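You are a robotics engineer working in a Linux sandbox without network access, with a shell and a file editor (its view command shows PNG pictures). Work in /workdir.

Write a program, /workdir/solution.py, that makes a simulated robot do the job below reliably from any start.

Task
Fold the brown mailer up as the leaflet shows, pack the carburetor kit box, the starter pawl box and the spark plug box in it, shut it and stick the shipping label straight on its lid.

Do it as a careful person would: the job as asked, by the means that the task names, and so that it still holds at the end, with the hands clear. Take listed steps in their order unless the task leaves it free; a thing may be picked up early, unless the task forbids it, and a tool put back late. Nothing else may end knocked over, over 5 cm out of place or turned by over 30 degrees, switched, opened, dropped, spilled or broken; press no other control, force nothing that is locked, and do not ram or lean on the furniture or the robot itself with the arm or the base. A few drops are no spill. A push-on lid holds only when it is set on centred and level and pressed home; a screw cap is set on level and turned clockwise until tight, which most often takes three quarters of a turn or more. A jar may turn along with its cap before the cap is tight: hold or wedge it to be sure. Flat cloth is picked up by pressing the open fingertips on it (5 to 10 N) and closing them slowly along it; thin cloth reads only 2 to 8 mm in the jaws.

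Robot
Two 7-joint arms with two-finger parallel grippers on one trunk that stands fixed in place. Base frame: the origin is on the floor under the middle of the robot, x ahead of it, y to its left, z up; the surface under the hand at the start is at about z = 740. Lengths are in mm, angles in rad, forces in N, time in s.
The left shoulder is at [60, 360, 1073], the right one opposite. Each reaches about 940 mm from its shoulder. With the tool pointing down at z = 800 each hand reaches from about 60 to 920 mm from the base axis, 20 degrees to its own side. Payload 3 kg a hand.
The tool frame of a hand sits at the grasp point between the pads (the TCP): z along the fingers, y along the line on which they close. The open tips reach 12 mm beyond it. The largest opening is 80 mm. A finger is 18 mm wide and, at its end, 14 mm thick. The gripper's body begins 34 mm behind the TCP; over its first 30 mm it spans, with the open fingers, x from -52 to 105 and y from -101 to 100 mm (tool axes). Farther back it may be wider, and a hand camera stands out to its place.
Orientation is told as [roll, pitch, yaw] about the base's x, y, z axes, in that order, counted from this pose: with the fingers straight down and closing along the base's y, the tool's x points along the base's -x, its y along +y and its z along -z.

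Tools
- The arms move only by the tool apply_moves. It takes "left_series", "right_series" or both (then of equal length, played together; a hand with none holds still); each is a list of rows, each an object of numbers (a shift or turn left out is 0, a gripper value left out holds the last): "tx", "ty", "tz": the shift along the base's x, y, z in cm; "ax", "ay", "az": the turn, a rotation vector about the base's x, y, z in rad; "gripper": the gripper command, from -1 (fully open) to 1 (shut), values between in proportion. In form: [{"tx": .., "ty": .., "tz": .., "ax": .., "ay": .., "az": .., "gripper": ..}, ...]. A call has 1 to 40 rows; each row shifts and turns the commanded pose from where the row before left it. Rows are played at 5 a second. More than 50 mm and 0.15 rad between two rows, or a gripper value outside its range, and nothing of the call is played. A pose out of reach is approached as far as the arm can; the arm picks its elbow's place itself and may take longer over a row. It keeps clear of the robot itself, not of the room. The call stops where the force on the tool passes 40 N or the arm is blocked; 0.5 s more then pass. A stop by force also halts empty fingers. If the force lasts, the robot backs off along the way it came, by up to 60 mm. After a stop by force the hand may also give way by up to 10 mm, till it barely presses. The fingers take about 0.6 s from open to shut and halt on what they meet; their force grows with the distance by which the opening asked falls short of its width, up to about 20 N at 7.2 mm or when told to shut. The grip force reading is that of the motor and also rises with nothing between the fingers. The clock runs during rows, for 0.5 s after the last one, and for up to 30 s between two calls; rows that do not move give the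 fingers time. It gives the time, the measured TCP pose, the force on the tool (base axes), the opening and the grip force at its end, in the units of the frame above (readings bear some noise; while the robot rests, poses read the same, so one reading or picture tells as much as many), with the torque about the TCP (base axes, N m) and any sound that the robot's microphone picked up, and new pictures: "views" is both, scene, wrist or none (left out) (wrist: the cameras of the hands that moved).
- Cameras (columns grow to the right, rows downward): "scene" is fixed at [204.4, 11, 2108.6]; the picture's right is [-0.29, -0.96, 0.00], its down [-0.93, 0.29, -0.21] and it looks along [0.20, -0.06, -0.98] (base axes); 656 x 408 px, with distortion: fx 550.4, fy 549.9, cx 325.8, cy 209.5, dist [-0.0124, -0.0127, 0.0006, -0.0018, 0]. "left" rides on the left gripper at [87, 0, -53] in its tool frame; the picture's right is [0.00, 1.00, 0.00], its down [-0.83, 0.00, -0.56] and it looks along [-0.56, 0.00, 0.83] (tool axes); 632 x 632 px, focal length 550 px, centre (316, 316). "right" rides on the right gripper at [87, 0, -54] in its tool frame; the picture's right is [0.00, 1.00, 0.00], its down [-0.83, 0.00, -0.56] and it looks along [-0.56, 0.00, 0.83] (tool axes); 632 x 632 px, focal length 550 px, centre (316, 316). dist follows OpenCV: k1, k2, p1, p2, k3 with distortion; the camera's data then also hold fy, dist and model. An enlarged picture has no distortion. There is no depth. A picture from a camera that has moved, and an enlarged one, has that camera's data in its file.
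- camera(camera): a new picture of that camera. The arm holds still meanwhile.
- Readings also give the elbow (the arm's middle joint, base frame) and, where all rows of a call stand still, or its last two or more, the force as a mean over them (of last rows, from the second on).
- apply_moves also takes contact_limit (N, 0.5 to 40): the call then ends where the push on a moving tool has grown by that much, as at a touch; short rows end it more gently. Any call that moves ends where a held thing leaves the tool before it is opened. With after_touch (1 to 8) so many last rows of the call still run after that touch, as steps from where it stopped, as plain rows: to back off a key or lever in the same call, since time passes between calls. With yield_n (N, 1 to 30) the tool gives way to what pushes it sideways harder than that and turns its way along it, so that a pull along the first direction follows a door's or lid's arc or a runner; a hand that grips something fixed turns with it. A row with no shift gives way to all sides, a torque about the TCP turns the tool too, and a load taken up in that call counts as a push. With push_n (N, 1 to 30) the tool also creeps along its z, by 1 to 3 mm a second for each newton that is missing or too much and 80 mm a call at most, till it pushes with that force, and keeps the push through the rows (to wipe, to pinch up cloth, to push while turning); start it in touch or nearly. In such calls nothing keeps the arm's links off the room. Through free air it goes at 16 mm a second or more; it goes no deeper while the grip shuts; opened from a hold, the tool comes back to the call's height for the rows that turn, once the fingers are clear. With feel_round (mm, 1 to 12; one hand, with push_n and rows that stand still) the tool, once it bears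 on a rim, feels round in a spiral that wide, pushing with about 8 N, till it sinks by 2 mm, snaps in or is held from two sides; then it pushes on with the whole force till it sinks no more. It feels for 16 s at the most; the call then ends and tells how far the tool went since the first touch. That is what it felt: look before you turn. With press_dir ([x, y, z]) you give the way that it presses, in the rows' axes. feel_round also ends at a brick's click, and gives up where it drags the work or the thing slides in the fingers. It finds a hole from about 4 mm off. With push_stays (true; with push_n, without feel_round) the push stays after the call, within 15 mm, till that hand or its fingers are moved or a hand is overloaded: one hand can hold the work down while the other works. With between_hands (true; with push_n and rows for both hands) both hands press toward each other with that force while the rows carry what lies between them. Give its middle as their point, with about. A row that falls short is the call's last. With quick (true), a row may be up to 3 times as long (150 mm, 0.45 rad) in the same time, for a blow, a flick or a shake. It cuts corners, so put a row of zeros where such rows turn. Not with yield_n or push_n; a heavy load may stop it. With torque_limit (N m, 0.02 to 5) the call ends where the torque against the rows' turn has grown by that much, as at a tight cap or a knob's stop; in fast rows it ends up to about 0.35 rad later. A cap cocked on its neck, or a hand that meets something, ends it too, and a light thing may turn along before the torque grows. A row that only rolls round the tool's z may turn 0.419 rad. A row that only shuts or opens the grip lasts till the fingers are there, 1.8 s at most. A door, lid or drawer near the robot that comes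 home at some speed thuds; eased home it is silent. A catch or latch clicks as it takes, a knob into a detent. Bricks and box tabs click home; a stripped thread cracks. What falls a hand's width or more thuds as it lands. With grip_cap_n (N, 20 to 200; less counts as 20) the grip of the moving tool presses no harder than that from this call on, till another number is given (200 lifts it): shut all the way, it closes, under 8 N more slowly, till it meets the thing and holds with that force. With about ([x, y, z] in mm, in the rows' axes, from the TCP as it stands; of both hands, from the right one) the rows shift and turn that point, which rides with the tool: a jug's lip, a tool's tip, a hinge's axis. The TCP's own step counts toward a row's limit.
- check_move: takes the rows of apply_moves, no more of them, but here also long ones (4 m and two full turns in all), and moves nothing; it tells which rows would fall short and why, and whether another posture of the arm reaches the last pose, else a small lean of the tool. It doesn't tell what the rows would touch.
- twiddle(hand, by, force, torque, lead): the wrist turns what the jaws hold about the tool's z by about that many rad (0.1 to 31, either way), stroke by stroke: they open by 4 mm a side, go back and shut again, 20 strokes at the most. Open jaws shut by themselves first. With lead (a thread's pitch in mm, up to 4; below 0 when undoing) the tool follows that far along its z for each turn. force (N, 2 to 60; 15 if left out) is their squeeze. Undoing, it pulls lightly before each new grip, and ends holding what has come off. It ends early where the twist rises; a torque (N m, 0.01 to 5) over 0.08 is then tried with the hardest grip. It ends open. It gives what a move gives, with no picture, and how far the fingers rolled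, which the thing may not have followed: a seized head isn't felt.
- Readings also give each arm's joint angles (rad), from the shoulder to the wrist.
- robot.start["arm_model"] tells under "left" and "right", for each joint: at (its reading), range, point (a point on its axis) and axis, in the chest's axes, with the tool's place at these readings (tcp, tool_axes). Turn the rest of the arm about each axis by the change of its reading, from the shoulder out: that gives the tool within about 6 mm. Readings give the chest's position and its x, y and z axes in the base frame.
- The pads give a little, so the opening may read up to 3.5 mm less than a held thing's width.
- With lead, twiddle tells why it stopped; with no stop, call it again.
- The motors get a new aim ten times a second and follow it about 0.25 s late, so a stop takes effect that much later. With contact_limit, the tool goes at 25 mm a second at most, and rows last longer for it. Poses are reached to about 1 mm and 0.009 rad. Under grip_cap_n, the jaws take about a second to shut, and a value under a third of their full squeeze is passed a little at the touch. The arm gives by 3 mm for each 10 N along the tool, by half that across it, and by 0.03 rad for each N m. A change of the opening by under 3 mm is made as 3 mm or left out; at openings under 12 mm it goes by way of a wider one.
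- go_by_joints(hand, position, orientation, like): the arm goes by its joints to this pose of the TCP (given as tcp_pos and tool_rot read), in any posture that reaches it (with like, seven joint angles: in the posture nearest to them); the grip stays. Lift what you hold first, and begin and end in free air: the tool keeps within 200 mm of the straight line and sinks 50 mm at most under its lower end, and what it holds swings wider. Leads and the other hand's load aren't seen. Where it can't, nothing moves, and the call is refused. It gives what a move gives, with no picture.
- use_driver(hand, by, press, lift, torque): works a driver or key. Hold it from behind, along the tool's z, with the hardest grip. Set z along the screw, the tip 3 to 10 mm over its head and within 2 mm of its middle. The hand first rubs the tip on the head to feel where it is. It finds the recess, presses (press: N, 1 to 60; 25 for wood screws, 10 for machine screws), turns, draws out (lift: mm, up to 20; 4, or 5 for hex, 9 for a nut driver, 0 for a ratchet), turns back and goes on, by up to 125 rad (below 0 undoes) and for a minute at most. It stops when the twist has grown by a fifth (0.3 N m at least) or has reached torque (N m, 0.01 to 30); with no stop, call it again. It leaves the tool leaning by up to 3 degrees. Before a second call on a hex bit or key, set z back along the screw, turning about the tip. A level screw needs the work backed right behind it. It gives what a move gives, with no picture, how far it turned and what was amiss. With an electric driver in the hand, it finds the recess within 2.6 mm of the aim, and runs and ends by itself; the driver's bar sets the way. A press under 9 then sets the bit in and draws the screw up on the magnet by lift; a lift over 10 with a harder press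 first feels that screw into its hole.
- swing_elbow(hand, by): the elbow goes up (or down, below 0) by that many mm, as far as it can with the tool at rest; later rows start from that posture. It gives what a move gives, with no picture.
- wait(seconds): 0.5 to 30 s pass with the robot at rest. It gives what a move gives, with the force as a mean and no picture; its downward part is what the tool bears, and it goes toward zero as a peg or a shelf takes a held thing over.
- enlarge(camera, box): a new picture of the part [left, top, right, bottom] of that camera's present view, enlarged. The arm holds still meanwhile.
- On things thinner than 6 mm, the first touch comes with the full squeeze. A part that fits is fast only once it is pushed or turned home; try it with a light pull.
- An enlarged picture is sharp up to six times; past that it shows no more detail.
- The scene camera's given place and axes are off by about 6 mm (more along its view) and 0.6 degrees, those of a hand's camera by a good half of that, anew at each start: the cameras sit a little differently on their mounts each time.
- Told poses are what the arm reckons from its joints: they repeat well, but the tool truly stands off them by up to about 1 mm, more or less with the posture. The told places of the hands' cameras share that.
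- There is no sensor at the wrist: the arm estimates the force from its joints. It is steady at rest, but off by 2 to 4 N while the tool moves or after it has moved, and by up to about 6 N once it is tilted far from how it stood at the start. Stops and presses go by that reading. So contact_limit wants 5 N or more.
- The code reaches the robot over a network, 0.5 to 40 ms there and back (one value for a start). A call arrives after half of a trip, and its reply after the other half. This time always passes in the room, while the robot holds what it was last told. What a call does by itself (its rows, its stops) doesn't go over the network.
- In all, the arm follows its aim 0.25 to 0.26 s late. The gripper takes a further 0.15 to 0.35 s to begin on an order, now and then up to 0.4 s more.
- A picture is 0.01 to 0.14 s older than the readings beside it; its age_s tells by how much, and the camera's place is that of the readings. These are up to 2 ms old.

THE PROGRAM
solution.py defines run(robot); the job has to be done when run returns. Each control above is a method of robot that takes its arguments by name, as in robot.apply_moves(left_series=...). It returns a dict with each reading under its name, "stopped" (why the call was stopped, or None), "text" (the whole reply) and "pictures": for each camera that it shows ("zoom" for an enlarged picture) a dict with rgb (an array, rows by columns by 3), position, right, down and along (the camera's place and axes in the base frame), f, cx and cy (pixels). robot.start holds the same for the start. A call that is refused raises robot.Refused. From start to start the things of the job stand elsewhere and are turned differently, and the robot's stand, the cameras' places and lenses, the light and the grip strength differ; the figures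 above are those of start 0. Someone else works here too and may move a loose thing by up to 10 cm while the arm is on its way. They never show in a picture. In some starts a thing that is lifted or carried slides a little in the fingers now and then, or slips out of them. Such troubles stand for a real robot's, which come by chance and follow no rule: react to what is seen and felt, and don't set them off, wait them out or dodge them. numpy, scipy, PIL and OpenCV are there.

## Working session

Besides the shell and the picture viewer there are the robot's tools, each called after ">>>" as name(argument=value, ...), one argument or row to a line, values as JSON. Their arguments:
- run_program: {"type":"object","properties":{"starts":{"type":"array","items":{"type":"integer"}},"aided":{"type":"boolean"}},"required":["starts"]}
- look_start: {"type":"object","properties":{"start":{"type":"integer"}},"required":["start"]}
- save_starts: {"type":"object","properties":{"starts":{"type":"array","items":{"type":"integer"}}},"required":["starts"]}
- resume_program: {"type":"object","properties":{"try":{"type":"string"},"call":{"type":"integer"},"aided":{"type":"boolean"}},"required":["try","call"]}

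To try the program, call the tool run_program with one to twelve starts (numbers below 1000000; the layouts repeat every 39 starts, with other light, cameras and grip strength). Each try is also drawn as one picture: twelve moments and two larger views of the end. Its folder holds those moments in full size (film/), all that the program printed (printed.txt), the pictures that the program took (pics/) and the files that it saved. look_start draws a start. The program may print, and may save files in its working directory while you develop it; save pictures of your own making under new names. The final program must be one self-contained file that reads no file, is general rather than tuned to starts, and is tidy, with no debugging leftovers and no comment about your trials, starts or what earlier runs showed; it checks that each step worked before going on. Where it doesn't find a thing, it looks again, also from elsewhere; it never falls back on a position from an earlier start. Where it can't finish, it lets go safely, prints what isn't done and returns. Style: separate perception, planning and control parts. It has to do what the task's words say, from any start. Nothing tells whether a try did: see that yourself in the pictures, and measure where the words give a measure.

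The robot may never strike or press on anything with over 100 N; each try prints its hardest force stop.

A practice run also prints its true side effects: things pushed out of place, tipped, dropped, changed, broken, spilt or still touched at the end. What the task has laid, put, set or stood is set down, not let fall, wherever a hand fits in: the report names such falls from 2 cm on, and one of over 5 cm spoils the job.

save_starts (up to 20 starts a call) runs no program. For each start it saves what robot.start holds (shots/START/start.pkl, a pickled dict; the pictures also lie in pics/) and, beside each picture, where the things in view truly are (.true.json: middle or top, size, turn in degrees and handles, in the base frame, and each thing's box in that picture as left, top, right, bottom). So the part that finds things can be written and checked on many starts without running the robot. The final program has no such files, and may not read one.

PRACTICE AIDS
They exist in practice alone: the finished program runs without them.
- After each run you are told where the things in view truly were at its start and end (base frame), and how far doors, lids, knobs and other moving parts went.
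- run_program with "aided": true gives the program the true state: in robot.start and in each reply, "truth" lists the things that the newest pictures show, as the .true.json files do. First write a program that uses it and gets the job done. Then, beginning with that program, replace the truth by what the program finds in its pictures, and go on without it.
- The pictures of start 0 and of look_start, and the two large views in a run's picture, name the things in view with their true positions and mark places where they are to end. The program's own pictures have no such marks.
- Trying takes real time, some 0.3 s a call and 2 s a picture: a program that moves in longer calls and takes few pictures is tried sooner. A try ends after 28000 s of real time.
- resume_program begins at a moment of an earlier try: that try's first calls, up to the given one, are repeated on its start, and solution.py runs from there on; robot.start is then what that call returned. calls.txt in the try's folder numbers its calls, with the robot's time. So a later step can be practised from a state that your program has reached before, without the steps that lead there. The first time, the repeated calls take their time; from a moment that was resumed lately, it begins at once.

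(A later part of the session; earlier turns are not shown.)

```bash
cd /workdir; cat src/40_control.py; cat src/25_things.py; cat src/28_eyes.py
```

```text
# ======================================================================================
# Control
# ======================================================================================

DOWNWARD = {"press_dir": [0, 0, -1]}


class Blocked(Failed):
    """A hand has run into something."""


class Arms:
    """Moves the hands through poses and keeps the newest readings."""

    def __init__(self, robot):
        self.robot = robot
        self.readings = dict(robot.start)
        chest = vec(*robot.start["chest position"])
        self.kinematics = {hand: Kinematics(robot.start["arm_model"][hand], hand, chest) for hand in HANDS}
        self.aim = {hand: self.pose(hand) for hand in HANDS}
        self.clicks = 0                  # how often a click has been heard
        self.trail = []                  # the rows played since a hand was last in free air

    def call(self, control, **arguments):
        reply = getattr(self.robot, control)(**arguments)
        self.readings.update(reply)
        self.clicks += bool(re.search(r"^heard.*click", reply["text"], re.MULTILINE))
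        return reply

    def pose(self, hand):
        axes = Rotation.from_euler("xyz", self.readings[f"{hand}_tool_rot"]).as_matrix() @ FINGERS_DOWN
        return Pose.from_axes(hand, self.readings[f"{hand}_tcp_pos"], axes, self.width(hand))

    def width(self, hand):
        return self.readings[f"{hand}_grip_width"]

    def force(self, hand):
        return vec(*self.readings[f"{hand}_wrist_force"])

    def joints(self, hand):
        return vec(*self.readings[f"{hand}_joint angles"])

    def wait(self, seconds):
        self.call("wait", seconds=seconds)

    def resume_from_measured(self, hand):
        self.aim[hand] = self.pose(hand).grip(self.aim[hand].width)

    def _rows(self, paths, step, turn):
        """The poses of each hand, row by row, beginning with the present ones."""
        rows = {hand: [self.aim[hand]] for hand in paths}
        for index in range(max(map(len, paths.values()))):
            legs = {hand: (rows[hand][-1], path[min(index, len(path) - 1)]) for hand, path in paths.items()}
            count = max(1, *(int(np.ceil(share - 1e-6)) for start, end in legs.values() for share in (
                np.linalg.norm(end.p - start.p) / step,
                np.linalg.norm([end.yaw - start.yaw, *(end.lean - start.lean)]) / turn)))
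            for hand, (start, end) in legs.items():
                rows[hand] += [start.toward(end, (row + 1) / count) for row in range(count)]
        return rows

    @staticmethod
    def _series(poses):
        return [dict(zip(("tx", "ty", "tz", "ax", "ay", "az", "gripper"), map(float, (
            *(end.p - start.p) / 10, *Rotation.from_matrix(end.axes @ start.axes.T).as_rotvec(),
            np.clip(1 - end.width / 40, -1, 1))))) for start, end in zip(poses, poses[1:])]

    def move(self, paths, step=40, turn=8, carrying=False, **options):
        """Play a list of poses for each given hand; returns whether `contact_limit` ended it early."""
        rows = self._rows(paths, step, turn)
        while min(map(len, rows.values())) > 1:
            played = {hand: poses[:41] for hand, poses in rows.items()}
            reply = self.call("apply_moves", **{f"{hand}_series": self._series(poses)
                                                for hand, poses in played.items()}, **options)
            stop, short = reply["stopped"] or "", "out of reach" in reply["text"]
            row = re.search(r"row (\d+)", stop)
            done = int(row[1]) if row else 40
            self.trail = [] if "push_n" in options else [
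                *self.trail, {hand: poses[:done] for hand, poses in played.items()}]
            for hand, poses in played.items():
                self.aim[hand] = poses[min(done, len(poses) - 1)]
                if stop or short or "push_n" in options:
                    self.resume_from_measured(hand)
            if "left the tool" in stop:
                if carrying:
                    raise Failed("the fingers have lost their hold")
                rows = self._rows({hand: poses[done:] for hand, poses in rows.items()}, step, turn)
            elif stop and "contact_limit" in options:
                return True
            elif stop or short and any(np.linalg.norm(self.aim[hand].p - played[hand][-1].p) > 12 for hand in rows):
                raise Blocked(stop or "a pose is out of reach")
            else:
                rows = {hand: poses[40:] for hand, poses in rows.items()}
        return False

    def forget_trail(self):
        self.trail = []

    def retrace(self):
        """Go back the way the hands came."""
        for rows in self.trail[::-1]:
            self.move({hand: poses[::-1] for hand, poses in rows.items()})

    def go(self, hand, *poses, **options):
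        return self.move({hand: poses}, **options)

    def grip(self, hand, width, rows=4, **options):
        return self.go(hand, *[self.aim[hand].grip(width)] * rows, **options)

    def lift(self, hand, height):
        self.go(hand, self.aim[hand] + 12 * Z, self.aim[hand] + height * Z, step=30)
        self.resume_from_measured(hand)
        self.forget_trail()

    def bear(self, hand, force, *poses, **options):
        """Press straight down along the poses, or where the hand is."""
        self.go(hand, *poses or [self.aim[hand]] * 8, push_n=force, **DOWNWARD, **options)

    def hold_down(self, hand, force, rows=12):
        """Press straight down from close above, and keep pressing while the other hand works."""
        self.bear(hand, force, *[self.aim[hand]] * rows, push_stays=True)
        self.bear(hand, force, *[self.aim[hand] + self.force(hand) * vec(0.35, 0.35, 0)] * 4, push_stays=True)
        if self.force(hand)[2] < force / 2:
            raise Failed(f"the {hand} hand finds nothing to press on")

    def _by_joints(self, hand, pose, joints, halvings=2):
        """Go to a posture, in shorter legs if it is refused; returns whether the hand got there."""
        angles = Rotation.from_matrix(pose.axes @ FINGERS_DOWN).as_euler("xyz")
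        try:
            reply = self.call("go_by_joints", hand=hand, position=pose.p.tolist(),
                              orientation=angles.tolist(), like=joints.tolist())
        except self.robot.Refused:
            arm, middle = self.kinematics[hand], (self.joints(hand) + joints) / 2
            halfway = Pose.from_axes(hand, *arm.forward(middle)[:2], pose.width)
            halfway += max(min(self.aim[hand].p[2], pose.p[2]) - halfway.p[2], 0) * Z
            return (halvings > 0 and abs(middle - joints).max() > 0.2
                    and self._by_joints(hand, halfway, arm.reach(middle, halfway), halvings - 1)
                    and self._by_joints(hand, pose, joints, halvings - 1))
        self.aim[hand], self.trail = pose.grip(self.aim[hand].width), []
        if reply["stopped"]:
            self.resume_from_measured(hand)
            raise Failed(reply["stopped"])
        return True

    def unfold(self, hand, pose, swivel=45):
        """Go from any posture to a pose high in free air, with the elbow out."""
        joints = self.kinematics[hand].posture(pose, swivel)
        for share in (0.5, 1.0):
            if self._by_joints(hand, pose, joints):
                break
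            self.go(hand, self.aim[hand].toward(pose, share))
        else:
            self._by_joints(hand, pose, joints)

    def travel(self, hand, *path, swivel=45, ready_for=None):
        """Go through free air along the poses, into a posture that suits the last one or `ready_for`."""
        if abs(path[-1].width - self.aim[hand].width) > 0.5:
            self.grip(hand, path[-1].width, 1)
        poses = [self.aim[hand]]
        for end in path:
            start = poses[-1]
            count = int(max(6, np.linalg.norm(end.p - start.p) / 15, abs(end.yaw - start.yaw) / 6))
            poses += [start.toward(end, (index + 1) / count) for index in range(count)]
        arm = self.kinematics[hand]
        goal = arm.off_the_wall(arm.reach(arm.posture(ready_for or path[-1], swivel), path[-1]), path[-1])
        stops = arm.route(self.joints(hand), goal, poses)
        if stops is None:                # the elbow may first have to come round, with the tool at rest
            swung = arm.posture(poses[0], swivel)
            first, second = arm.route(self.joints(hand), swung, [poses[0]] * 9), arm.route(swung, goal, poses)
            stops = first and second and first + second
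        if stops is None:
            self.go(hand, self.aim[hand] + 40 * Z)
            stops = [(pose + 90 * Z, arm.reach(goal, pose + 90 * Z, 10)) for pose in path] + [(path[-1], goal)]
        for pose, joints in stops:
            if not self._by_joints(hand, pose, joints):
                self.go(hand, pose.grip(self.aim[hand].width))


def box_pixels(view, name):
    """Where the picture has the colour of the named box."""
    red, green, blue = np.moveaxis(view.tone, -1, 0)
    match = {"carburetor kit box": (red - green < -0.2) & (green - blue < -0.28) & (blue > -1.5),
             "starter pawl box": (red - green > 0.4) & (red - 2 * green + blue > 0.3) & (red > -1.5),
             "spark plug box": (green - blue > 0.55) & (2 * green - red - blue > 0.42) & (red > -1.2)}[name]
    return cv2.morphologyEx(match.astype(np.uint8), cv2.MORPH_CLOSE, np.ones((3, 3)))


def fit_box(view, contour, name, floor):
    """The box whose outline best fits a contour, on whichever face it lies, and the misfit in mm."""
    compass = np.array([(cos(angle), sin(angle)) for angle in range(0, 360, 12)]).T
    extents = (contour @ compass).max(0) + 0.5
    (x, y), sides, yaw = cv2.minAreaRect(view.ground(contour, floor + 12)[:, :2].astype(np.float32))
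    scale = view.focal[0] / view.depth(vec(x, y, floor))
    length, width, height = BOX_SIZES[name]
    fits = []
    for size, unlikely in (((length, width, height), 0), ((length, height, width), 0.7),
                           ((width, height, length), 0.7)):
        fit = least_squares(
            lambda place: ((view.project(Box(*place, size, floor).corners) @ compass).max(0) - extents) / scale,
            (x, y, yaw + 90 * (sides[1] > sides[0])), loss="soft_l1", max_nfev=12)
        fits.append((Box(*fit.x, size, floor), abs(fit.fun).mean() + unlikely))
    return min(fits, key=lambda fit: fit[1])


def find_box(views, name, edge, floor=TABLE, tolerance=1.5):
    """The named box from the view that shows it best; None if no view shows it well."""
    sightings = []
    for view in views:
        for contour in cv2.findContours(box_pixels(view, name), cv2.RETR_EXTERNAL, cv2.CHAIN_APPROX_SIMPLE)[0]:
            contour = cv2.convexHull(contour)[:, 0].astype(float)
            on_table = view.ground(contour, floor + 12)[:, :2].astype(np.float32)
            x, y = on_table.mean(0)
            if 700 < cv2.contourArea(on_table) < 9000 and edge < x < edge + 620 and abs(y) < 600:
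                box, misfit = fit_box(view, contour, name, floor)
                pixel = view.depth(box.corners[0]) / view.focal[0]
                hidden = view.sample(view.clear, view.project(box.corners)[None]).min() < 0.9
                if misfit < tolerance + pixel and not (hidden and box.size != BOX_SIZES[name]):
                    sightings.append((misfit + pixel / 2 + 2 * hidden, box))
    return min(sightings, key=lambda sighting: sighting[0])[1] if sightings else None


def box_in_mailer(views, name, mailer):
    """Whether a view shows the box's colour within the mailer's walls."""
    for view in views:
        rows, columns = np.nonzero(box_pixels(view, name) * view.clear)
        u, v, _ = mailer.frame.local(view.ground(np.c_[columns, rows], TABLE + 20)).T
        pixel = view.depth(mailer.frame.origin) / view.focal[0]
        if np.sum((abs(u) < 90) & (abs(v) < 58)) * pixel ** 2 > 400:
            return True
    return False


def refine_label(views, images, frame):
    """The label near a guess, in images where it is lighter than what is around it; or None."""
    for cell, span, yaws in ((2.0, 15, np.arange(-15, 16, 3)), (0.7, 4, np.arange(-2.5, 2.6, 0.5))):
        xs, ys = (np.arange(middle - span - 72, middle + span + 72, cell) for middle in frame.origin[:2])
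        rim = [(LABEL + np.sign(LABEL) * grow * (2 * cell + 1.5), weight) for grow, weight in ((1, -1), (0, 1), (-1, 0))]
        x, y, yaw, score = best_match(merged_map(views, images, xs, ys, FEEDER_TOP), rim, xs, ys, frame.yaw + yaws)
        frame = Frame((x, y), yaw, height=FEEDER_TOP)
    return frame if score > 0.2 else None


def find_label(views):
    """The label on its dark feeder; its frame's v points from the free end to the feeder."""
    xs, ys = np.arange(280, 1000, 4.0), np.arange(-680, 100, 4.0)
    images = [np.clip(view.tone[..., 1] / 0.4, -1.5, 1.5) for view in views]
    evidence = merged_map(views, images, xs, ys, FEEDER_TOP)
    x, y, yaw, score = best_match(evidence, [(FEEDER, -1), (LABEL, 1)], xs, ys, range(-180, 180, 8))
    return refine_label(views, images, Frame((x, y), yaw)) if score > 0.55 else None


PRINT_CELL = 0.5


def print_map(view, middle, axes, margin=0, sag=0):
    """The fine detail of a picture, drawn on a label whose far end hangs down by `sag`."""
    u, v = np.meshgrid(*(np.arange(-half - margin, half + margin, PRINT_CELL) for half in (35, 47)))
    pixels = view.project(middle + np.stack([u, v, -sag * (np.maximum(v + 17, 0) / 67) ** 1.5], -1) @ axes.T)
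    tone = view.sample(view.tone[..., 1], pixels)
    detail = cv2.GaussianBlur(tone, (0, 0), 2) - cv2.GaussianBlur(tone, (0, 0), 6)
    return np.clip(detail, -0.12, 0.12) * (view.sample(view.clear, pixels) > 0.99)


def find_print(view, known, middle, axes, sag=0, reach=25):
    """How far the label with a known print is from a place (across, along, turn); None if it is not there."""
    matches = []
    for angle in range(-24, 25):
        turn = rotation(Z, angle)
        scores = cv2.matchTemplate(print_map(view, middle, axes @ turn, reach, sag), known, cv2.TM_CCORR)
        _, score, _, spot = cv2.minMaxLoc(scores)
        matches.append((score / np.sum(known ** 2), *turn[:2, :2] @ (vec(*spot) * PRINT_CELL - reach), angle))
    score, *offset = max(matches)
    global LASTP;LASTP=vec(score,*offset)
    return vec(*offset) if score > 0.3 else None


class Eyes:
    """Takes pictures, and knows each camera's colour cast and mounting error."""

    def __init__(self, arms):
        self.arms = arms
        self.errors = {camera: np.zeros(6) for camera in CAMERA_SPREAD}
        self.tones = {}
        self.overview = None

    def _view(self, camera, picture):
        mount = np.eye(3) if camera == "scene" else self.arms.pose(camera).axes
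        view = View(camera, picture, mount, robot_spheres(self.arms))
        if camera not in self.tones:
            self.tones[camera] = table_tone(view).astype(np.float32)
        view.tone -= self.tones[camera]
        view.correct(self.errors[camera])
        return view

    def take(self, camera):
        view = self._view(camera, self.arms.call("camera", camera=camera)["pictures"][camera])
        if camera == "scene":
            self.overview = view
        return view

    def close_up(self, points, margin=50):
        """The part of the scene camera's view around some points, enlarged."""
        pixels = self.overview.project(np.concatenate([points + margin * way for way in (X, -X, Y, -Y)]))
        size = np.array(self.overview.clear.shape[::-1])
        low = np.clip(pixels.min(0), 0, size - 40)
        box = [int(edge) for edge in (*low, *np.clip(pixels.max(0), low + 40, size))]
        return self._view("scene", self.arms.call("enlarge", camera="scene", box=box)["pictures"]["zoom"])

    def around(self, mailer):
        return [self.close_up(mailer.corners), self.take("left"), self.take("right")]

    def calibrate(self, views, blank):
        """Fit the cameras' errors to views of the flat blank; returns the blank, or None."""
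        errors = dict(self.errors)
        fit = fit_outline(views, blank, {}, errors, (25, 12, 6, 3, 3))
        if fit.share < 0.6:
            return None
        self.errors = errors
        return fit.mailer
```

```bash
cd /workdir; sed -n 1,300p src/30_planning.py
```

```text
# ======================================================================================
# Planning
# ======================================================================================

TABLE_FRAME = Frame((0, 0), -90)         # the mailer is worked on with its front toward the robot
FREE_DEPTH = 465                         # the blank keeps to this much of the table
LEAFLET_DEPTH = 522                      # the leaflet stands behind this much of it
MIDDLE = vec(0, 60)                      # the flat blank's centre of weight
FOOTPRINT_CELL = 4.0


def rest_pose(hand):
    return TABLE_FRAME.of(hand).pose(390, 510, 230, 90, width=80)


def viewing_pose(hand, target, turn, height=260):
    """A pose within easy reach from which the hand's camera sees the table round a point."""
    ahead = 0.67 * (height + 66) - 100
    pose = Frame(target, -90).of(hand).pose(20 + ahead * sin(turn), -ahead * cos(turn), height, turn, width=80)
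    outward = np.clip(-SIDE[hand] * pose.p[1], -40, 440)
    return pose._replace(p=vec(np.clip(pose.p[0], 420 + max(outward - 200, 0) / 3, 700),
                               -SIDE[hand] * outward, pose.p[2]))


def standby_pose(hand, mailer, width):
    """Beside the mailer and above the feeder, with the camera on the mailer."""
    outward = 250 - SIDE[hand] * mailer.y
    x = max(mailer.x, 60 + np.sqrt(max(430 ** 2 - (340 - outward) ** 2, 0)))
    return TABLE_FRAME.of(hand).pose(outward, x, 175, 90, (6, 0), width)


def leanest(hand, pose_at, lean):
    """The pose for the greatest lean, up to the given one, that the arm can reach."""
    while lean > 0 and slack(hand, pose_at(lean)) < 14:
        lean = max(0, lean - 1)
    return pose_at(lean)


# ---- sliding the flat blank


def footprint_map():
    """The distance from the flat blank's outline, negative inside, on a grid round its middle."""
    mask = np.zeros((200, 200), np.uint8)
    for panel in PANELS.values():
        cv2.fillConvexPoly(mask, np.round((panel.outline - MIDDLE) / FOOTPRINT_CELL + 100).astype(np.int32), 1)
    outside, inside = (cv2.distanceTransform(image, cv2.DIST_L2, 5) for image in (1 - mask, mask))
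    return (outside - inside).T * FOOTPRINT_CELL


FOOTPRINT = footprint_map()
BLANK_HULL = cv2.convexHull(np.concatenate([panel.outline for panel in PANELS.values()])
                            .astype(np.float32))[:, 0] - MIDDLE


def place_of(mailer):
    """A place of the blank is the x and y of its middle, and its yaw."""
    return vec(*mailer.frame.point(*MIDDLE)[:2], mailer.yaw)


def blank_at(place):
    return Mailer.flat(*Frame(place, place[2]).point(*-MIDDLE)[:2], wrap(place[2], -90))


def carried(places, points):
    """Points given from the blank's middle, in the base frame for each place."""
    c, s = cos(places[..., 2:]), sin(places[..., 2:])
    u, v = points.T
    return places[..., :1] + c * u - s * v, places[..., 1:2] + s * u + c * v


def footprint_distance(u, v):
    return FOOTPRINT[tuple(np.clip(axis / FOOTPRINT_CELL + 100.5, 0, 199).astype(int) for axis in (u, v))]


def clearance(places, outline):
    """The gap between the flat blank at each place and a small outline on the table."""
    points = np.concatenate([np.linspace(start, end, 4, endpoint=False)
                             for start, end in zip(outline, np.roll(outline, -1, 0))])
    c, s = cos(places[..., 2:]), sin(places[..., 2:])
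    x, y = points[:, 0] - places[..., :1], points[:, 1] - places[..., 1:2]
    return footprint_distance(c * x + s * y, c * y - s * x).min(-1)


def polygon_distance(x, y, outline):
    """A lower bound of the distance of points from a convex outline; negative inside."""
    gaps = []
    for start, end in zip(outline, np.roll(outline, -1, 0)):
        normal = unit((end - start)[::-1] * (1, -1))
        normal *= np.sign(normal @ (start - outline.mean(0)))
        gaps.append((x - start[0]) * normal[0] + (y - start[1]) * normal[1])
    return np.max(gaps, 0)


def panel_depth(points):
    """How far points, given from the blank's middle, lie within their panels."""
    return -np.min([polygon_distance(*(points + MIDDLE).T, panel.outline) for panel in PANELS.values()], 0)


def outline_gap(one, other):
    """A lower bound of the gap between two convex outlines; negative where they overlap."""
    def rim(outline):
        return np.linspace(outline, np.roll(outline, -1, 0), 8, endpoint=False).reshape(-1, 2).T

    return min(polygon_distance(*rim(one), other).min(), polygon_distance(*rim(other), one).min())


class WorkPlaces(NamedTuple):
    """The mailer's x and y for the front wall, for the back wall, for the sides, and from the packing on."""

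    front: tuple
    back: tuple
    sides: tuple
    packing: tuple

    @property
    def swept(self):
        stops = [place_of(Mailer.flat(*place, -90)) for place in self[:3]]
        return np.r_[np.linspace(*stops[:2], 3), np.linspace(*stops[1:], 6)]

    def gap(self, box):
        """How far a box is from where the mailer will go, and from the room that the left hand needs."""
        room = (Frame(self.back, -90).outline(rectangle(-225, 0, 255, 305)),
                Frame(self.packing, -90).outline(rectangle(-215, 215, -110, 260)))
        return min(clearance(self.swept, box.outline).min(), *(outline_gap(box.outline, area) for area in room))


def plan_work_places(edge, feeder, present_y):
    """The front wall has to overhang the table, and the right hand needs room beside the feeder."""
    back = np.clip(430, edge + 60, edge + 100)
    least_y = max(np.clip(present_y, -50, 0), np.interp(back, (430, 520), (-50, 60)))
    packing_y = np.interp(edge, (370, 450), (-40, 40))
    options = []
    for y, farther, aside in itertools.product(np.arange(least_y, least_y + 240, 20), range(0, 161, 20), (0, 30, 60)):
        x = back + farther
        cramped = 360 - np.hypot(x - 145, 234 - abs(y + aside))
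        places = WorkPlaces((edge + 100, y), (back, y), (x, y + aside),
                            (min(x, max(edge + 70, 440)), np.clip(packing_y, y + aside - 110, y + aside)))
        options.append((y + aside + farther / 3 + 10 * max(cramped, 0) + 10 * max(x - 520, 0), places))
    for _, places in sorted(options):
        room = [Frame(places.sides, -90).outline(area)
                for area in (rectangle(0, 326, -110, 150), rectangle(0, 405, -22, 22))]
        if min(clearance(places.swept, feeder).min(), *(outline_gap(area, feeder) for area in room)) > 14:
            return places
    raise Failed("there is no room to work beside the label feeder")


def boxes_in_the_way(paths, work, boxes):
    """For each box and each path, whether it would be run into, there or later on."""
    return np.array([(clearance(paths, box.outline).min(-1) < 14) | (work.gap(box) < 22) for box in boxes])


def plan_slide(start, work, edge, end, feeder, boxes):
    """Places that take the blank to the table's edge, round the feeder and round most boxes."""
    goal = place_of(Mailer.flat(*work.front, -90))
    shortest = wrap(goal[2] - start[2])
    turns = [shortest] + [shortest - 360 * np.sign(shortest)] * int(abs(shortest) > 110)
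    shares = [(0, 1), (0, 0), (1, 1), (0, 0.5), (0.5, 1), (0.5, 0.5)]
    stations = [(start[:2] + goal[:2]) / 2, start[:2],
                *itertools.product(np.arange(edge + 60, edge + 320, 25), np.arange(-240, 280, 25))]
    corners = np.array([[start, (*station, start[2] + turn * early), (*station, start[2] + turn * late),
                         (*goal[:2], start[2] + turn)]
                        for turn in turns for early, late in shares for station in stations])

    def sampled(corners, counts):
        return np.concatenate([np.linspace(corners[..., leg, :], corners[..., leg + 1, :], count + 1, axis=-2)[..., 1:, :]
                               for leg, count in enumerate(counts)], -2)

    paths = sampled(corners, (8, 4 + int(max(map(abs, turns)) / 14), 8))
    (reach, aside), present = carried(paths, BLANK_HULL), carried(start, BLANK_HULL)[0]
    trespass = np.max([min(16, clearance(start, feeder) - 2) - clearance(paths, feeder),
                       reach.max(-1) - max(edge + FREE_DEPTH, present.max() + 3),
                       min(180, present.min() - 3) - reach.min(-1), aside.max(-1) - end,
                       min(edge + 50, start[0] - 3) - paths[..., 0]], 0).max(-1)
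    legs = np.linalg.norm(np.diff(corners, axis=1) * (1, 1, 2.5), axis=2)
    best = np.argmin(legs.sum(1) + 100 * np.maximum(trespass, 0) + 300 * boxes_in_the_way(paths, work, boxes).sum(0))
    return np.r_[[start], sampled(corners[best], np.ceil(legs[best] / 12).astype(int))]


@functools.cache
def stroke_grasps():
    """Pairs of points well within panels of the blank, each with the way from its first to its second."""
    grasps = [(vec(u, v) + np.outer((-half, half), (cos(angle), sin(angle))), angle)
              for u, v, half, angle in itertools.product(range(-60, 61, 15), range(-60, 61, 15), (115, 130),
                                                         range(0, 360, 15))]
    depths = panel_depth(np.concatenate([points for points, _ in grasps])).reshape(-1, 2).min(1)
    return list(itertools.compress(grasps, depths > 19))


def plan_stroke(path, edge, feeder):
    """Two points of the blank to press on, and for how many places of the path they serve."""
    best = (-1, -np.inf, None)
    for points, angle in stroke_grasps():
        skew = wrap(path[:, 2] + angle + 90)
        x, y = carried(path, points)
        hand = np.array([(0, -100), (0, -50), (0, 0), (0, 50), (0, 100), (55, 0), (105, 0)])
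        right = carried(np.c_[x[:, 1], y[:, 1], skew - 90], hand)
        fits = ((abs(skew) < 46) & (x.min(1) > max(edge + 18, 300)) & (x.max(1) < min(edge + 400, 790))
                & (y[:, 0] > -130) & (y[:, 1] < 130) & (polygon_distance(*right, feeder).min(1) > 34))
        count = int(np.argmin(np.r_[fits, False]))
        merit = -np.linalg.norm(points.mean(0)) - abs(skew[:max(count, 1)]).max()
        if (count, merit) > best[:2]:
            best = (count, merit, (points, angle))
    return best[0], best[2]


def pressing_poses(place, grasp, height):
    """Both hands on their points of the blank."""
    points, angle = grasp
    yaw = wrap(place[2] + angle, -90)
    return {hand: Frame((x, y), yaw).of(hand).pose(0, 0, height, 90)
            for hand, x, y in zip(HANDS, *carried(place, points))}


# ---- the small boxes

GRIP_DEPTH = 12.5
GRIP_PLAY = 16                           # the fingers come down this much wider than a box
HAND_OUTLINE = np.array([(-52, -17), (-20, -102), (20, -102), (108, -20), (108, 20), (20, 102), (-20, 102), (-52, 17)])


def plan_parking(box, others, path, work, edge, end):
    """The nearest free spot for a box, out of the way; None if there is none."""
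    spots = [box._replace(x=x, y=y) for x in np.arange(edge + 70, min(edge + 390, 790), 20)
             for y in np.arange(min(end - HAND_MARGIN, 560), 150, -20) if np.hypot(x - 60, y - 360) > 380]
    for spot in sorted(spots, key=lambda spot: np.hypot(spot.x - box.x, spot.y - box.y)):
        if (all(outline_gap(spot.outline, other.outline) > 40 for other in others)
                and min(clearance(path, spot.outline).min(), work.gap(spot)) > 38):
            return spot
    return None


def box_grasp(hand, box, above, opening, lean=None):
    """The fingers round the top of a box, `above` higher and `opening` wider than it.

    Unless `lean` is given, the hand leans toward or away from its shoulder no more than the arm asks for.
    """
    if lean is None:
        return max((box_grasp(hand, box, above, opening, lean) for lean in sorted(range(-32, 21, 2), key=abs)),
                   key=lambda pose: min(0, slack(hand, pose) - 14, np.linalg.norm(arm_span(hand, pose)) - 330))
    shoulder = vec(60, -360 * SIDE[hand], box.floor)
    facing = bearing(box.x - shoulder[0], box.y - shoulder[1]) + 35 * SIDE[hand]
    frame = Frame((box.x, box.y), wrap(box.yaw, facing, 180) - 90, height=box.floor)
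    inward = unit(frame.local(shoulder)[:2])
    return frame.pose(0, 0, box.size[2] - GRIP_DEPTH + above, 0, inward * lean, box.size[1] + opening)


def overreach(hand, box, edge):
    """How much nearer a box must be for the upright hand to get round it, clear of the leaflet."""
    return max(box.x + 102 * abs(sin(box.yaw)) + 20 * abs(cos(box.yaw)) - edge - LEAFLET_DEPTH,
               4 - slack(hand, box_grasp(hand, box, 0, 0, lean=0)))


def crowding(hand, box, others, mailer):
    """How much room the fingers lack among other boxes, or the hand beside the folded mailer."""
    span, pose = (box.size[1] + GRIP_PLAY) / 2 + FINGER, box_grasp(hand, box, 0, 0, lean=0)
    fingers = Frame((box.x, box.y), box.yaw).outline(rectangle(-9, 9, -span, span))
    gaps = [outline_gap(fingers, other.outline) for other in others]
    if mailer.folds["front wall"] > 20:
        gaps.append(outline_gap(pose.p[:2] + HAND_OUTLINE @ pose.axes[:2, :2].T, mailer.outline))
    return 2 - min(gaps, default=99)


def drawing_pose(hand, box, way):
    """The edge of the shut fingertips on top of a box, with the hand leaning the way it will draw it."""
    heading = bearing(*way[:2])
    frame = Frame((box.x, box.y), wrap(heading, 40 * SIDE[hand], 180) - 90, height=box.floor)
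    ahead = np.sign(frame.way(0, 1) @ way)
    return frame.pose(0, -4 * ahead, box.size[2], 0, (0, 20 * ahead), 0, (-9 * ahead, 0, TIP))


def plan_drawing(hand, box, others, mailer, edge, end):
    """The shift that lets the hand get round a box."""
    outlines = [thing.outline for thing in (mailer, *others)]

    def gaps(shift):
        return np.minimum([outline_gap(box.shifted(shift).outline, outline) for outline in outlines], 12)

    def cost(shift):
        spot, pose = box.shifted(shift), drawing_pose(hand, box, shift)
        lacks = (overreach(hand, spot, edge) + 15, crowding(hand, spot, others, mailer) + 12, edge + 50 - spot.x,
                 abs(spot.y) - max(end - HAND_MARGIN, abs(box.y)), 8 - slack(hand, pose),
                 pose.drawn_back(34).p[0] + 102 * abs(pose.axes[0, 1]) - edge - LEAFLET_DEPTH,
                 3 * max((gaps(0 * X) - gaps(share * shift)).max() for share in (0.3, 1)))
        return np.linalg.norm(shift) + 10 * np.maximum(lacks, 0).sum()

    return min((rotation(Z, heading) @ X * distance
                for heading in range(0, 360, 30) for distance in (20, 35, 55, 80, 115)), key=cost)


def box_lookout(hand, box, edge):
    return box_grasp(hand, box._replace(yaw=0) if overreach(hand, box, edge) > 0 else box, 128, GRIP_PLAY)


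def round_the_lid(hand, mailer, start, end):
    """The way from one pose to another that keeps to the side of the open mailer."""
    beside = -SIDE[hand] * max(265 - SIDE[hand] * mailer.y, *(-SIDE[hand] * pose.p[1] for pose in (start, end)))
    if max(start.p[0], end.p[0]) < mailer.x + 30:
```

```bash
cd /workdir; sed -n 300,580p src/30_planning.py; cat src/90_dev.py
```

```text
    if max(start.p[0], end.p[0]) < mailer.x + 30:
        return [end]
    return [pose._replace(p=vec(max(pose.p[0], 440), beside, pose.p[2])) for pose in (start, end)] + [end]


# where the boxes go: across the mailer, lean of the hand, height of the fingertips
PACKING = {"carburetor kit box": (-40, 12, 16.5),
           "starter pawl box": (44, -12, 15.5),
           "spark plug box": (4, 0, 25.5)}


def packing_pose(frame, name, above, width):
    u, lean, height = PACKING[name]
    return frame.pose(u, 4, height + above, 0, (lean, 0), width)


# ---- the front and back walls; `end` is -1 for the front one and 1 for the back one


def behind(frame, end, distance, height, lean, up=0, width=14):
    """Fingers side by side outside a wall, their leading edge (`up` from the tips) at a place."""
    return frame.pose(0, end * distance, height, 180, (0, end * lean), width, (-9 * end, 0, TIP - up))


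def under_front_wall(frame, angle):
    """The free edge of the front wall rides on the sides of the fingers."""
    return behind(frame, -1, WALL_CREASE + 64.1 * cos(angle), 64.1 * sin(angle), np.interp(angle, (0, 18), (28, 33)),
                  np.interp(angle, (0, 52), (13, 9)))


def on_wall(frame, end, angle):
    """The fingertips push on the outside of a wall."""
    lean = np.interp(angle, (55, 120), (35, 44)) if end < 0 else np.interp(angle, (125, 145), (40, 38))
    off = CARD / 2 + max(0, 18 * sin(lean + angle - 180))
    return behind(frame, end, WALL_CREASE + 56 * cos(angle) + off * sin(angle),
                  CARD / 2 + 56 * sin(angle) - off * cos(angle), lean)


FAR_PINCH = 126                          # so far across, a hand takes the other half of the front wall


def wall_pinch(frame, width, roll=0, height=36):
    """The fingers round the front wall; `roll` tips the mailer about its side crease under this hand."""
    return frame.pose(SIDE_CREASE - 33 * cos(roll) + height * sin(roll), -WALL_CREASE - height * sin(5),
                      33 * sin(roll) + height * cos(roll), 90, (17 + roll, -5), width)


def tipping_blank(frame, pinch, angle):
    """The right hand's pinch with the blank tipped onto its far right corner."""
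    pivot, turn = frame.point(142, 219), rotation(frame.way(-0.55, 0.83), angle)
    return Pose.from_axes("right", pivot + turn @ (pinch.p - pivot), turn @ pinch.axes, pinch.width)


def scoop(frame, u, height):
    """The outer pad of the open left hand, slanted like a shovel, beside the tuck flap."""
    return frame.pose(u, 277, height, 180, (38, 0), 80, (0, 40, TIP))


def scoop_swing(frame, angle):
    """The pad carries the tuck flap round the back crease, and gets behind it on the way."""
    radius = np.interp(angle, (10, 55, 75, 105), (211, 213, 204, 199))
    u = np.interp(angle, (55, 80), (82, 62))
    sideways = np.interp(angle, (11, 25, 60, 90), (38, 48, 48, 25))
    return leanest("left", lambda away: frame.pose(
        u, WALL_CREASE + radius * cos(angle), CARD / 2 + radius * sin(angle), 180, (sideways, away), 80,
        (-9, 40, TIP - np.interp(angle, (11, 25, 60, 90), (28, 25, 25, 12)))), np.interp(angle, (25, 60), (0, 32)))


def behind_flap(frame, angle):
    return leanest("left", lambda lean: behind(frame, 1, WALL_CREASE + 212 * cos(angle), 212 * sin(angle), lean), 35)


def way_behind_lid(frame, wall):
    """Down beside the tuck flap of the half-raised lid, and under it toward the back wall."""
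    edge = WALL_CREASE + (WALL + LID + FLAP) * cos(wall)
    stops = ((10, 12, 128, 22), (84, 12, 115, 22), (84, 12, 32, 22), (20, 8, 30, 22), (0, -32, 30, 35))
    return [leanest("left", functools.partial(behind, frame.moved(aside), 1, edge + beyond, height), lean)
            for aside, beyond, height, lean in stops]


# ---- the ears


def on_ear(frame, end, wall, angle, gap=0):
    """A finger on the outside of an ear, for the angles of its wall and of the ear itself."""
    up, inward = vec(0, end * cos(wall), sin(wall)), vec(0, -end * sin(wall), cos(wall))
    along, outside = cos(angle) * X + sin(angle) * inward, sin(angle) * X - cos(angle) * inward
    touch = (vec(EAR_CREASE, end * WALL_CREASE, CARD / 2) + (34 - 38 * cos(wall) * sin(angle)) * up
             + np.interp(angle, (90, 130), (41, 47)) * along + (CARD / 2 + gap) * outside)
    if end < 0:
        turn = np.interp(angle, (60, 150), (0, -18))
        half = FINGER * abs(sin(angle - turn)) + 9 * abs(cos(angle - turn))
        return frame.pose(*(touch + half * outside)[:2], 35, turn)
    lean, swing = np.interp(angle, (0, 30, 60, 100, 150), (30, 19, 11, 9, 14)), np.clip(angle, 0, 90)
    return frame.pose(*(touch - (touch[2] - 35) * np.radians(lean) * along)[:2], 35, 90 - swing,
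                      lean * vec(cos(swing), -sin(swing)), 80, (np.interp(angle, (85, 100), (0, -9)), -40, TIP))


def strip_holder(frame, height):
    return frame.pose(185, 0, height, 90, (18, 0), 80)


def on_ear_top(frame, wall, above=0):
    """A fingertip on the top edge of a folded back ear, for the angle of the back wall."""
    return frame.pose(96.5, WALL_CREASE + 60.3 * cos(wall) - 33 * sin(wall) - 2,
                      CARD / 2 + 60.3 * sin(wall) + 33 * cos(wall) + above, 0, (0, -8), 80, (0, 46.6, TIP))


# ---- the side walls


def under_strip(frame, u, height):
    return frame.pose(u, 0, height, 0, (20, 0), 36, (0, 18 + FINGER, TIP - 16))


def on_side(frame, outer, top, inner, radius, lean, width=None, sink=0):
    """The inner finger on the inner wall, `radius` from its crease, for the strip's three angles.

    Without a width, the other finger backs the outer wall.
    """
    def way(angle):
        return vec(cos(angle), sin(angle))

    slope = outer + top + inner
    crease = vec(SIDE_CREASE, CARD / 2) + 65 * way(outer) + 6.5 * way(outer + top)
    if slope < 90 - lean:
        touch, face, up = crease + 61.8 * way(slope), FINGER, 61.8 - radius
    else:
        touch, face, up = crease + radius * way(slope) + CARD / 2 * way(slope - 90), FINGER * (slope < 180 - lean), 0
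    if width is None:
        width = (101.9 + touch[1] * cos(outer) - touch[0]) / cos(lean)
    return frame.pose(touch[0], 0, touch[1] - sink, 0, (lean, 0), width, (0, width / 2 + face, TIP - up))


# arguments of on_side
SIDE_RAISING = ((35, 8, 7, 46, 20, 36), (45, 13, 12, 46, 20, 36))
SIDE_CREASING = ((60, 15, 15, 44, 18, 36), (80, 20, 15, 42, 12, 36), (60, 13, 12, 44, 18, 36),
                 (40, 9, 9, 46, 20, 36), (32, 6, 6, 46, 20, 36))
SIDE_OVER_EARS = ((60, 20, 15, 44, 20, 42), (75, 30, 15, 42, 22, 49), (85, 44, 14, 40, 24, 49),
                  (88, 57, 15, 40, 24, 49), (89.5, 64, 16, 40, 24))
SIDE_DOWN = ((89.5, 80, 16, 40, 24), (89.5, 90, 26, 40, 19), (89.5, 94, 38, 40, 13), (89.5, 95, 52, 40, 6),
             (89.5, 94, 65, 41, 0))


def squeezing(frame, height, width):
    """The hand leans inward, so that the closing finger lifts the inner wall's tabs over the base."""
    return frame.pose(107, 0, height, 0, (-14, 0), width, (0, -width / 2, TIP))


def round_side(frame, height, width):
    """The fingers round a doubled side wall."""
    return frame.pose(100.9 - max(width, 9.3) / 2, 0, height, width=width)


# ---- the lid


def lid_hands(mailer):
    """The hand that works the lid, which must not be cramped, and the one that holds the rim."""
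    return HANDS if np.hypot(mailer.x - 60, mailer.y - 360) > 490 else HANDS[::-1]


class Lid:
    """The lid's hinge, its way up from there, its inward normal and its flap's crease."""

    def __init__(self, wall, slope):
        self.wall, self.slope = wall, slope
        self.hinge = vec(0, WALL_CREASE + WALL * cos(wall), CARD / 2 + WALL * sin(wall))
        self.up, self.inward = vec(0, cos(slope), sin(slope)), vec(0, -sin(slope), cos(slope))
        self.crease = self.hinge + LID * self.up

    @classmethod
    def of(cls, mailer):
        return cls(mailer.folds["back wall"], mailer.folds["back wall"] + mailer.folds["lid"])

    def at(self, slope):
        return Lid(self.wall, slope)


def flap_pinch(frame, outward, lid, flap, radius, width):
    """The fingers round the tuck flap, `radius` from its crease, with the hand slanted `outward`."""
    way = vec(0, cos(lid.slope + flap), sin(lid.slope + flap))
    return frame.aimed(lid.crease + radius * way + 45 * X, -way * cos(outward) - X * sin(outward),
                       (0, -way[2], way[1]), width)


def on_wing(frame, lid, angle, back=0):
    """A finger on the outside of a lid wing."""
    def ways(angle):
        return cos(angle) * X + sin(angle) * lid.inward, sin(angle) * X - cos(angle) * lid.inward

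    (along, outside), (hand_along, hand_outside) = ways(angle), ways(np.clip(angle, 0, 90))
    lean = np.interp(angle, (0, 90, 150), (18, 28, 52))
    fingers = -cos(lean) * lid.up - sin(lean) * hand_along
    touch = (lid.hinge + WING_CREASE * X + 72 * lid.up + np.interp(angle, (90, 130), (41, 46)) * along
             + CARD / 2 * outside)
    return frame.aimed(touch - back * fingers, fingers, -hand_outside, 30,
                       (np.interp(angle, (85, 100), (0, -9)), -15, TIP))


def rim_holder(frame, height):
    return frame.pose(96, -25, height, 90, (38, 0), 40, (-9, 0, TIP))


def peg(frame, lid, flap, loose=0, back=0):
    """One fingertip on the tuck flap and one on the lid, which keeps the flap folded."""
    def pose(rake):
        spread = 180 - flap - rake
        way = vec(0, cos(lid.slope + flap), sin(lid.slope + flap))
        fingers = vec(0, cos(lid.slope + 180 - rake), sin(lid.slope + 180 - rake))
        width = 34 * sin(spread) + max(0, 34 * cos(spread)) * np.tan(np.radians(rake)) + 3.4 + loose
        touch = lid.crease + 34 * way + CARD / 2 * vec(0, way[2], -way[1]) + 15 * X
        touch -= (back + max(0, -FINGER * np.tan(np.radians(90 - spread)))) * fingers
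        return frame.aimed(touch, fingers, (0, fingers[2], -fingers[1]), width, (0, width / 2, TIP))

    best = np.interp(lid.slope, (55, 90, 120, 160), (0, 18, 33, 38))
    return leanest(frame.hand, lambda spare: pose(best - 15 + spare), 15)


def on_lid(frame, v, height, lean=0, width=56):
    """The back fingertip on the lid."""
    return frame.pose(15, v, height, 90, (0, -lean), width, (0, -width / 2, TIP))


# ---- the label


NIP_REACH = 37                           # the held label's middle lies this far beyond the fingertips
LABEL_SAG = 12                           # and its far end hangs down this far
LABEL_SHOWN, LABEL_LAID = (-7, 125), (-35, 14)           # v and height of the fingertips over the lid
LABEL_PINNED = 38                        # v at which the left hand holds its far end down


class Nip(NamedTuple):
    """How the right hand holds the label: its lean to the free end, and its skew and offset in the pads' plane."""

    lean: float
    skew: float
    offset: tuple = (0, 0)

    def label_at(self, frame, v, height):
        """The middle and the axes of the label when it is nipped at a place in a frame."""
        axes = frame.axes @ rotation(X, self.lean - 90)
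        return frame.point(0, v, height) + NIP_REACH * axes[:, 1], axes

    def pose(self, frame, v, height, width=0):
        """The pose that goes with `label_at`; the lower pad stays where it is as the hand opens."""
        tilt = rotation(X, self.lean - 90)
        return frame.aimed(vec(0, v, height) - tilt[:, :2] @ self.offset, tilt @ rotation(Z, self.skew) @ Y,
                           -tilt[:, 2], width, (0, width / 2, TIP))

    def slid(self, across, along, turn):
        """The nip after the label is seen to have slid in it."""
        beyond = vec(0, NIP_REACH)
        offset = rotation(Z, -turn)[:2, :2] @ (beyond + self.offset + (across, along)) - beyond
        return Nip(self.lean, self.skew - turn, offset)


def plan_nip(arm, label):
    """The way of holding the label that keeps the arm's joints well within their ranges."""
    def merit(nip):
        joints = arm.posture(nip.pose(label, -40, -13), 45)
        raised = nip.pose(label, -20, 120)
        return (min(arm.ease(joints, nip.pose(label, -40, -13)), arm.ease(arm.reach(joints, raised), raised), 0.22)
                - abs(nip.lean - 45) / 200 - abs(nip.skew) / 250)

    return max((Nip(lean, skew) for lean in (45, 38) for skew in (0, -20, 20)), key=merit)


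def label_place(mailer):
    """Where the leaflet shows the label on the lid."""
    return Frame(mailer.frame.point(20, 2), mailer.yaw, height=TABLE + RIM + 1)


def dabbing(place, v, height, lean=33):
    """The lower edge of the left fingertips over the label, leaning away from the right hand."""
    return place.of("left").pose(0, v, height, 180, (0, lean), 28, (9, 0, TIP))


# ---- development shim
import pickle, base64, zlib, traceback, sys, time
np.set_printoptions(precision=1, suppress=True, linewidth=220)
def short(n): return n.replace('left ','L').replace('right ','R').replace(' wall','').replace('wall ','').replace('front ear','fe').replace('back ear','be').replace('lid wing','wg').replace(' flap','')
class Tap:
    def __init__(s, robot, n=0, T=None):
        s.r = robot; s.n = n; s.Refused = robot.Refused; s.start = dict(robot.start); s.T = T or {}; s.trace = []; s.log = open('log.txt', 'w'); s.note('start', robot.start)
    def say(s, *a): print(f'#{s.n} {s.clock:.0f}s', *a, file=s.log, flush=True)
    def note(s, name, r, kw={}):
        s.clock = r.get('clock', getattr(s, '__dict__').get('clock', 0)); f = sys._getframe(2); L = []
        while f:
            if isinstance(f.f_locals.get('self'), Workplace): L.append(f'{f.f_code.co_name}:{f.f_lineno}')
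            f = f.f_back
        now = {t['name'].replace('brown mailer ', ''): {**t, 'n': s.n} for t in r.get('truth') or []}; s.T.update(now)
        notes = [l[:120] for l in r.get('text', '').split('\n') if l.startswith('heard') or 'out of reach' in l] + ([f"STOP {r['stopped'][:150]}"] if r.get('stopped') else [])
        s.trace.append(dict(n=s.n, call=name, at=L, truth=now, notes=notes, hands=[h for h in HANDS if h + '_series' in kw or kw.get('hand') == h], **{k: v for k, v in r.items() if k.startswith(('left', 'right', 'clock'))}))
        if notes: s.say(L[:1], *notes)
        return r
    def __getattr__(s, name):
        def f(**kw):
            s.n += 1
            try: return s.note(name, getattr(s.r, name)(**kw), kw)
            except s.Refused as e: s.say('REFUSED', name, kw.get('hand'), np.array(kw.get('position', 0)), str(e)[:160]); raise
        return f
def true_mailer(T, old=None):
    m = T['brown mailer']; folds = dict(old.folds) if old else dict.fromkeys(CREASES, 0.)
    folds.update({k: T[k]['now'] for k in CREASES if k in T})
    M = Mailer(*m['centre'][:2], m['yaw'], folds); new = [k for k in CREASES if k in T and T[k].get('n') == m.get('n')]
    def res(v):
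        pl = Mailer(*v, folds).placements(); r = [v[0] - M.x, v[1] - M.y, v[2] - M.yaw]
        for k in new:
            R, t = pl[k]; a = np.array(T[k]['axis']); d = R[:, :2] @ PANELS[k].pivot + t - T[k]['pivot']; w = R[:, :2] @ PANELS[k].axis
            if PANELS[k].parent == 'base' or max(abs(f) for f in folds.values()) < 2:
                r += list(np.cross(a, w)[2:] * 100)
                mid = np.array(PANELS[k].pivot, float)
                if k.startswith(('left','right')): mid[1] = {'ont ear': -94, 'ack ear': 94, 'id wing': 184}.get(k[-7:], 0)
                r += [np.cross(R[:, :2] @ mid + t - T[k]['pivot'], w)[2]]
        return r
    return Mailer(*least_squares(res, M[:3]).x, folds)

def describe(m): return f'{m.x:.1f} {m.y:.1f} {m.yaw:.1f} ' + ' '.join(f'{short(k)}={v:.0f}' for k, v in m.folds.items() if abs(v) > 1.5)
class DevEyes(Eyes):
    def _view(s, camera, picture):
        v = super()._view(camera, picture)
        v.raw = (camera, {**picture, 'rgb': cv2.imencode('.jpg', picture['rgb'][..., ::-1], [1, 97, cv2.IMWRITE_JPEG_SAMPLING_FACTOR, cv2.IMWRITE_JPEG_SAMPLING_FACTOR_444])[1]}, v.mount, robot_spheres(s.arms))
        s.shots.append((s.arms.robot.n, v.raw)); return v
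real_track = track_mailer; real_print = find_print
def run(robot):
    global track_mailer
    now = robot.start if 'left_tcp_pos' in robot.start else robot.wait(seconds=0.5)
    state = min(STATES, key=lambda st: np.linalg.norm(vec(*st['tcp']) - now['left_tcp_pos']) + np.linalg.norm(vec(*st['tcp2']) - now['right_tcp_pos']) + abs(st['clock'] - now['clock']) / 10 * (st['clock'] > 0)) if now['clock'] > 1 else None
    tap = Tap(robot, *((state['n'] + (now is not robot.start), state['T']) if state else ()))
    if state: tap.start.update({**now, **state['start']})
    job = Job(tap); job.eyes = eyes = DevEyes(job.arms); eyes.shots = []; looks = []; states = []
    if state:
        job.mailer = Mailer(*state['mailer']); job.edge = state['edge']; job.end = job.arms.kinematics['left'].wall = state.get('end', 750); job.label = Frame(*state['label'], height=FEEDER_TOP); job.places = state['places'] and WorkPlaces(*state['places'])
        job.boxes = {k: Box(*b) for k, b in state['boxes'].items()}; eyes.errors, eyes.tones = state['errors'], state['tones']
        job.arms.aim = {h: Pose(*p) for h, p in state['aim'].items()}; eyes.take('scene')
    def track(views, expected, worked, *more):
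        T = {k: t for k, t in tap.T.items() if t['n'] >= tap.n - len(views) + 1}
        true = true_mailer({'brown mailer': tap.T['brown mailer'], **T}, expected) if T else None
        seen = None if TRUTH == 2 else real_track(views, expected, worked, *more)
        looks.append(dict(n=tap.n, step=step, by=sys._getframe(1).f_code.co_name, views=[v.raw for v in views], expected=tuple(expected), worked=worked, true=true and tuple(true), listed=list(T), errors=dict(eyes.errors), tones=dict(eyes.tones)))
        if sys._getframe(1).f_code.co_name != 'confirm' or TRUTH < 2: tap.say('true' if true else 'seen', describe(true or seen) if true or seen else None, *(['| miss', vec(*seen[:3]) - true[:3], {short(k): round(seen.folds[k] - true.folds[k]) for k in CREASES if k in T and abs(seen.folds[k] - true.folds[k]) > 3}] if seen and true else ['| LOST'] if TRUTH < 2 and not seen else []))
        return true if TRUTH and true else seen
    track_mailer = track
    global find_print
    def fp(*a, **k):
        r = real_print(*a, **k); t = tap.T.get('shipping label'); tap.say('print', sys._getframe(1).f_code.co_name, np.round(LASTP, 2).tolist(), 'true', t and (vec(*t['centre']) - a[2]) @ a[3], t and round(wrap(t['yaw'] - bearing(*a[3][:2, 0])), 1)); return r
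    find_print = fp
    def wrapped(i, name, f):
        def g():
            nonlocal step
            step = i; tap.say(f'--- {i} {name}', *([job.edge, job.end] if i == 1 else [])); m = job
            if i: states.append(dict(step=i, n=tap.n, clock=tap.clock, tcp=m.arms.readings['left_tcp_pos'], tcp2=m.arms.readings['right_tcp_pos'], T=dict(tap.T), start={k: tap.start[k] for k in ('arm_model', 'chest position')}, mailer=tuple(m.mailer), edge=m.edge, end=m.end, label=(m.label.origin, m.label.yaw), places=m.places and tuple(m.places), boxes={k: tuple(b) for k, b in m.boxes.items()}, errors=eyes.errors, tones=eyes.tones, aim={h: tuple(p) for h, p in m.arms.aim.items()}))
            try: f()
            except Failed as e: tap.say('FAILED', e); raise
        return g
    step = 0; steps = [st._replace(action=wrapped(i, st.name, st.action)) for i, st in enumerate(job.steps())][state['step'] if state else 0:UNTIL]
    try: print('undone', [st.name for st in carry_out(job, steps)][:1], f'{tap.clock:.0f}s')
    except Exception: print(traceback.format_exc()[-600:])
    pickle.dump(dict(trace=tap.trace, looks=looks, shots=eyes.shots, errors=eyes.errors, tones=eyes.tones, edge=job.edge), open('dump.pkl', 'wb')); pickle.dump(states, open('states.pkl', 'wb'))
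```

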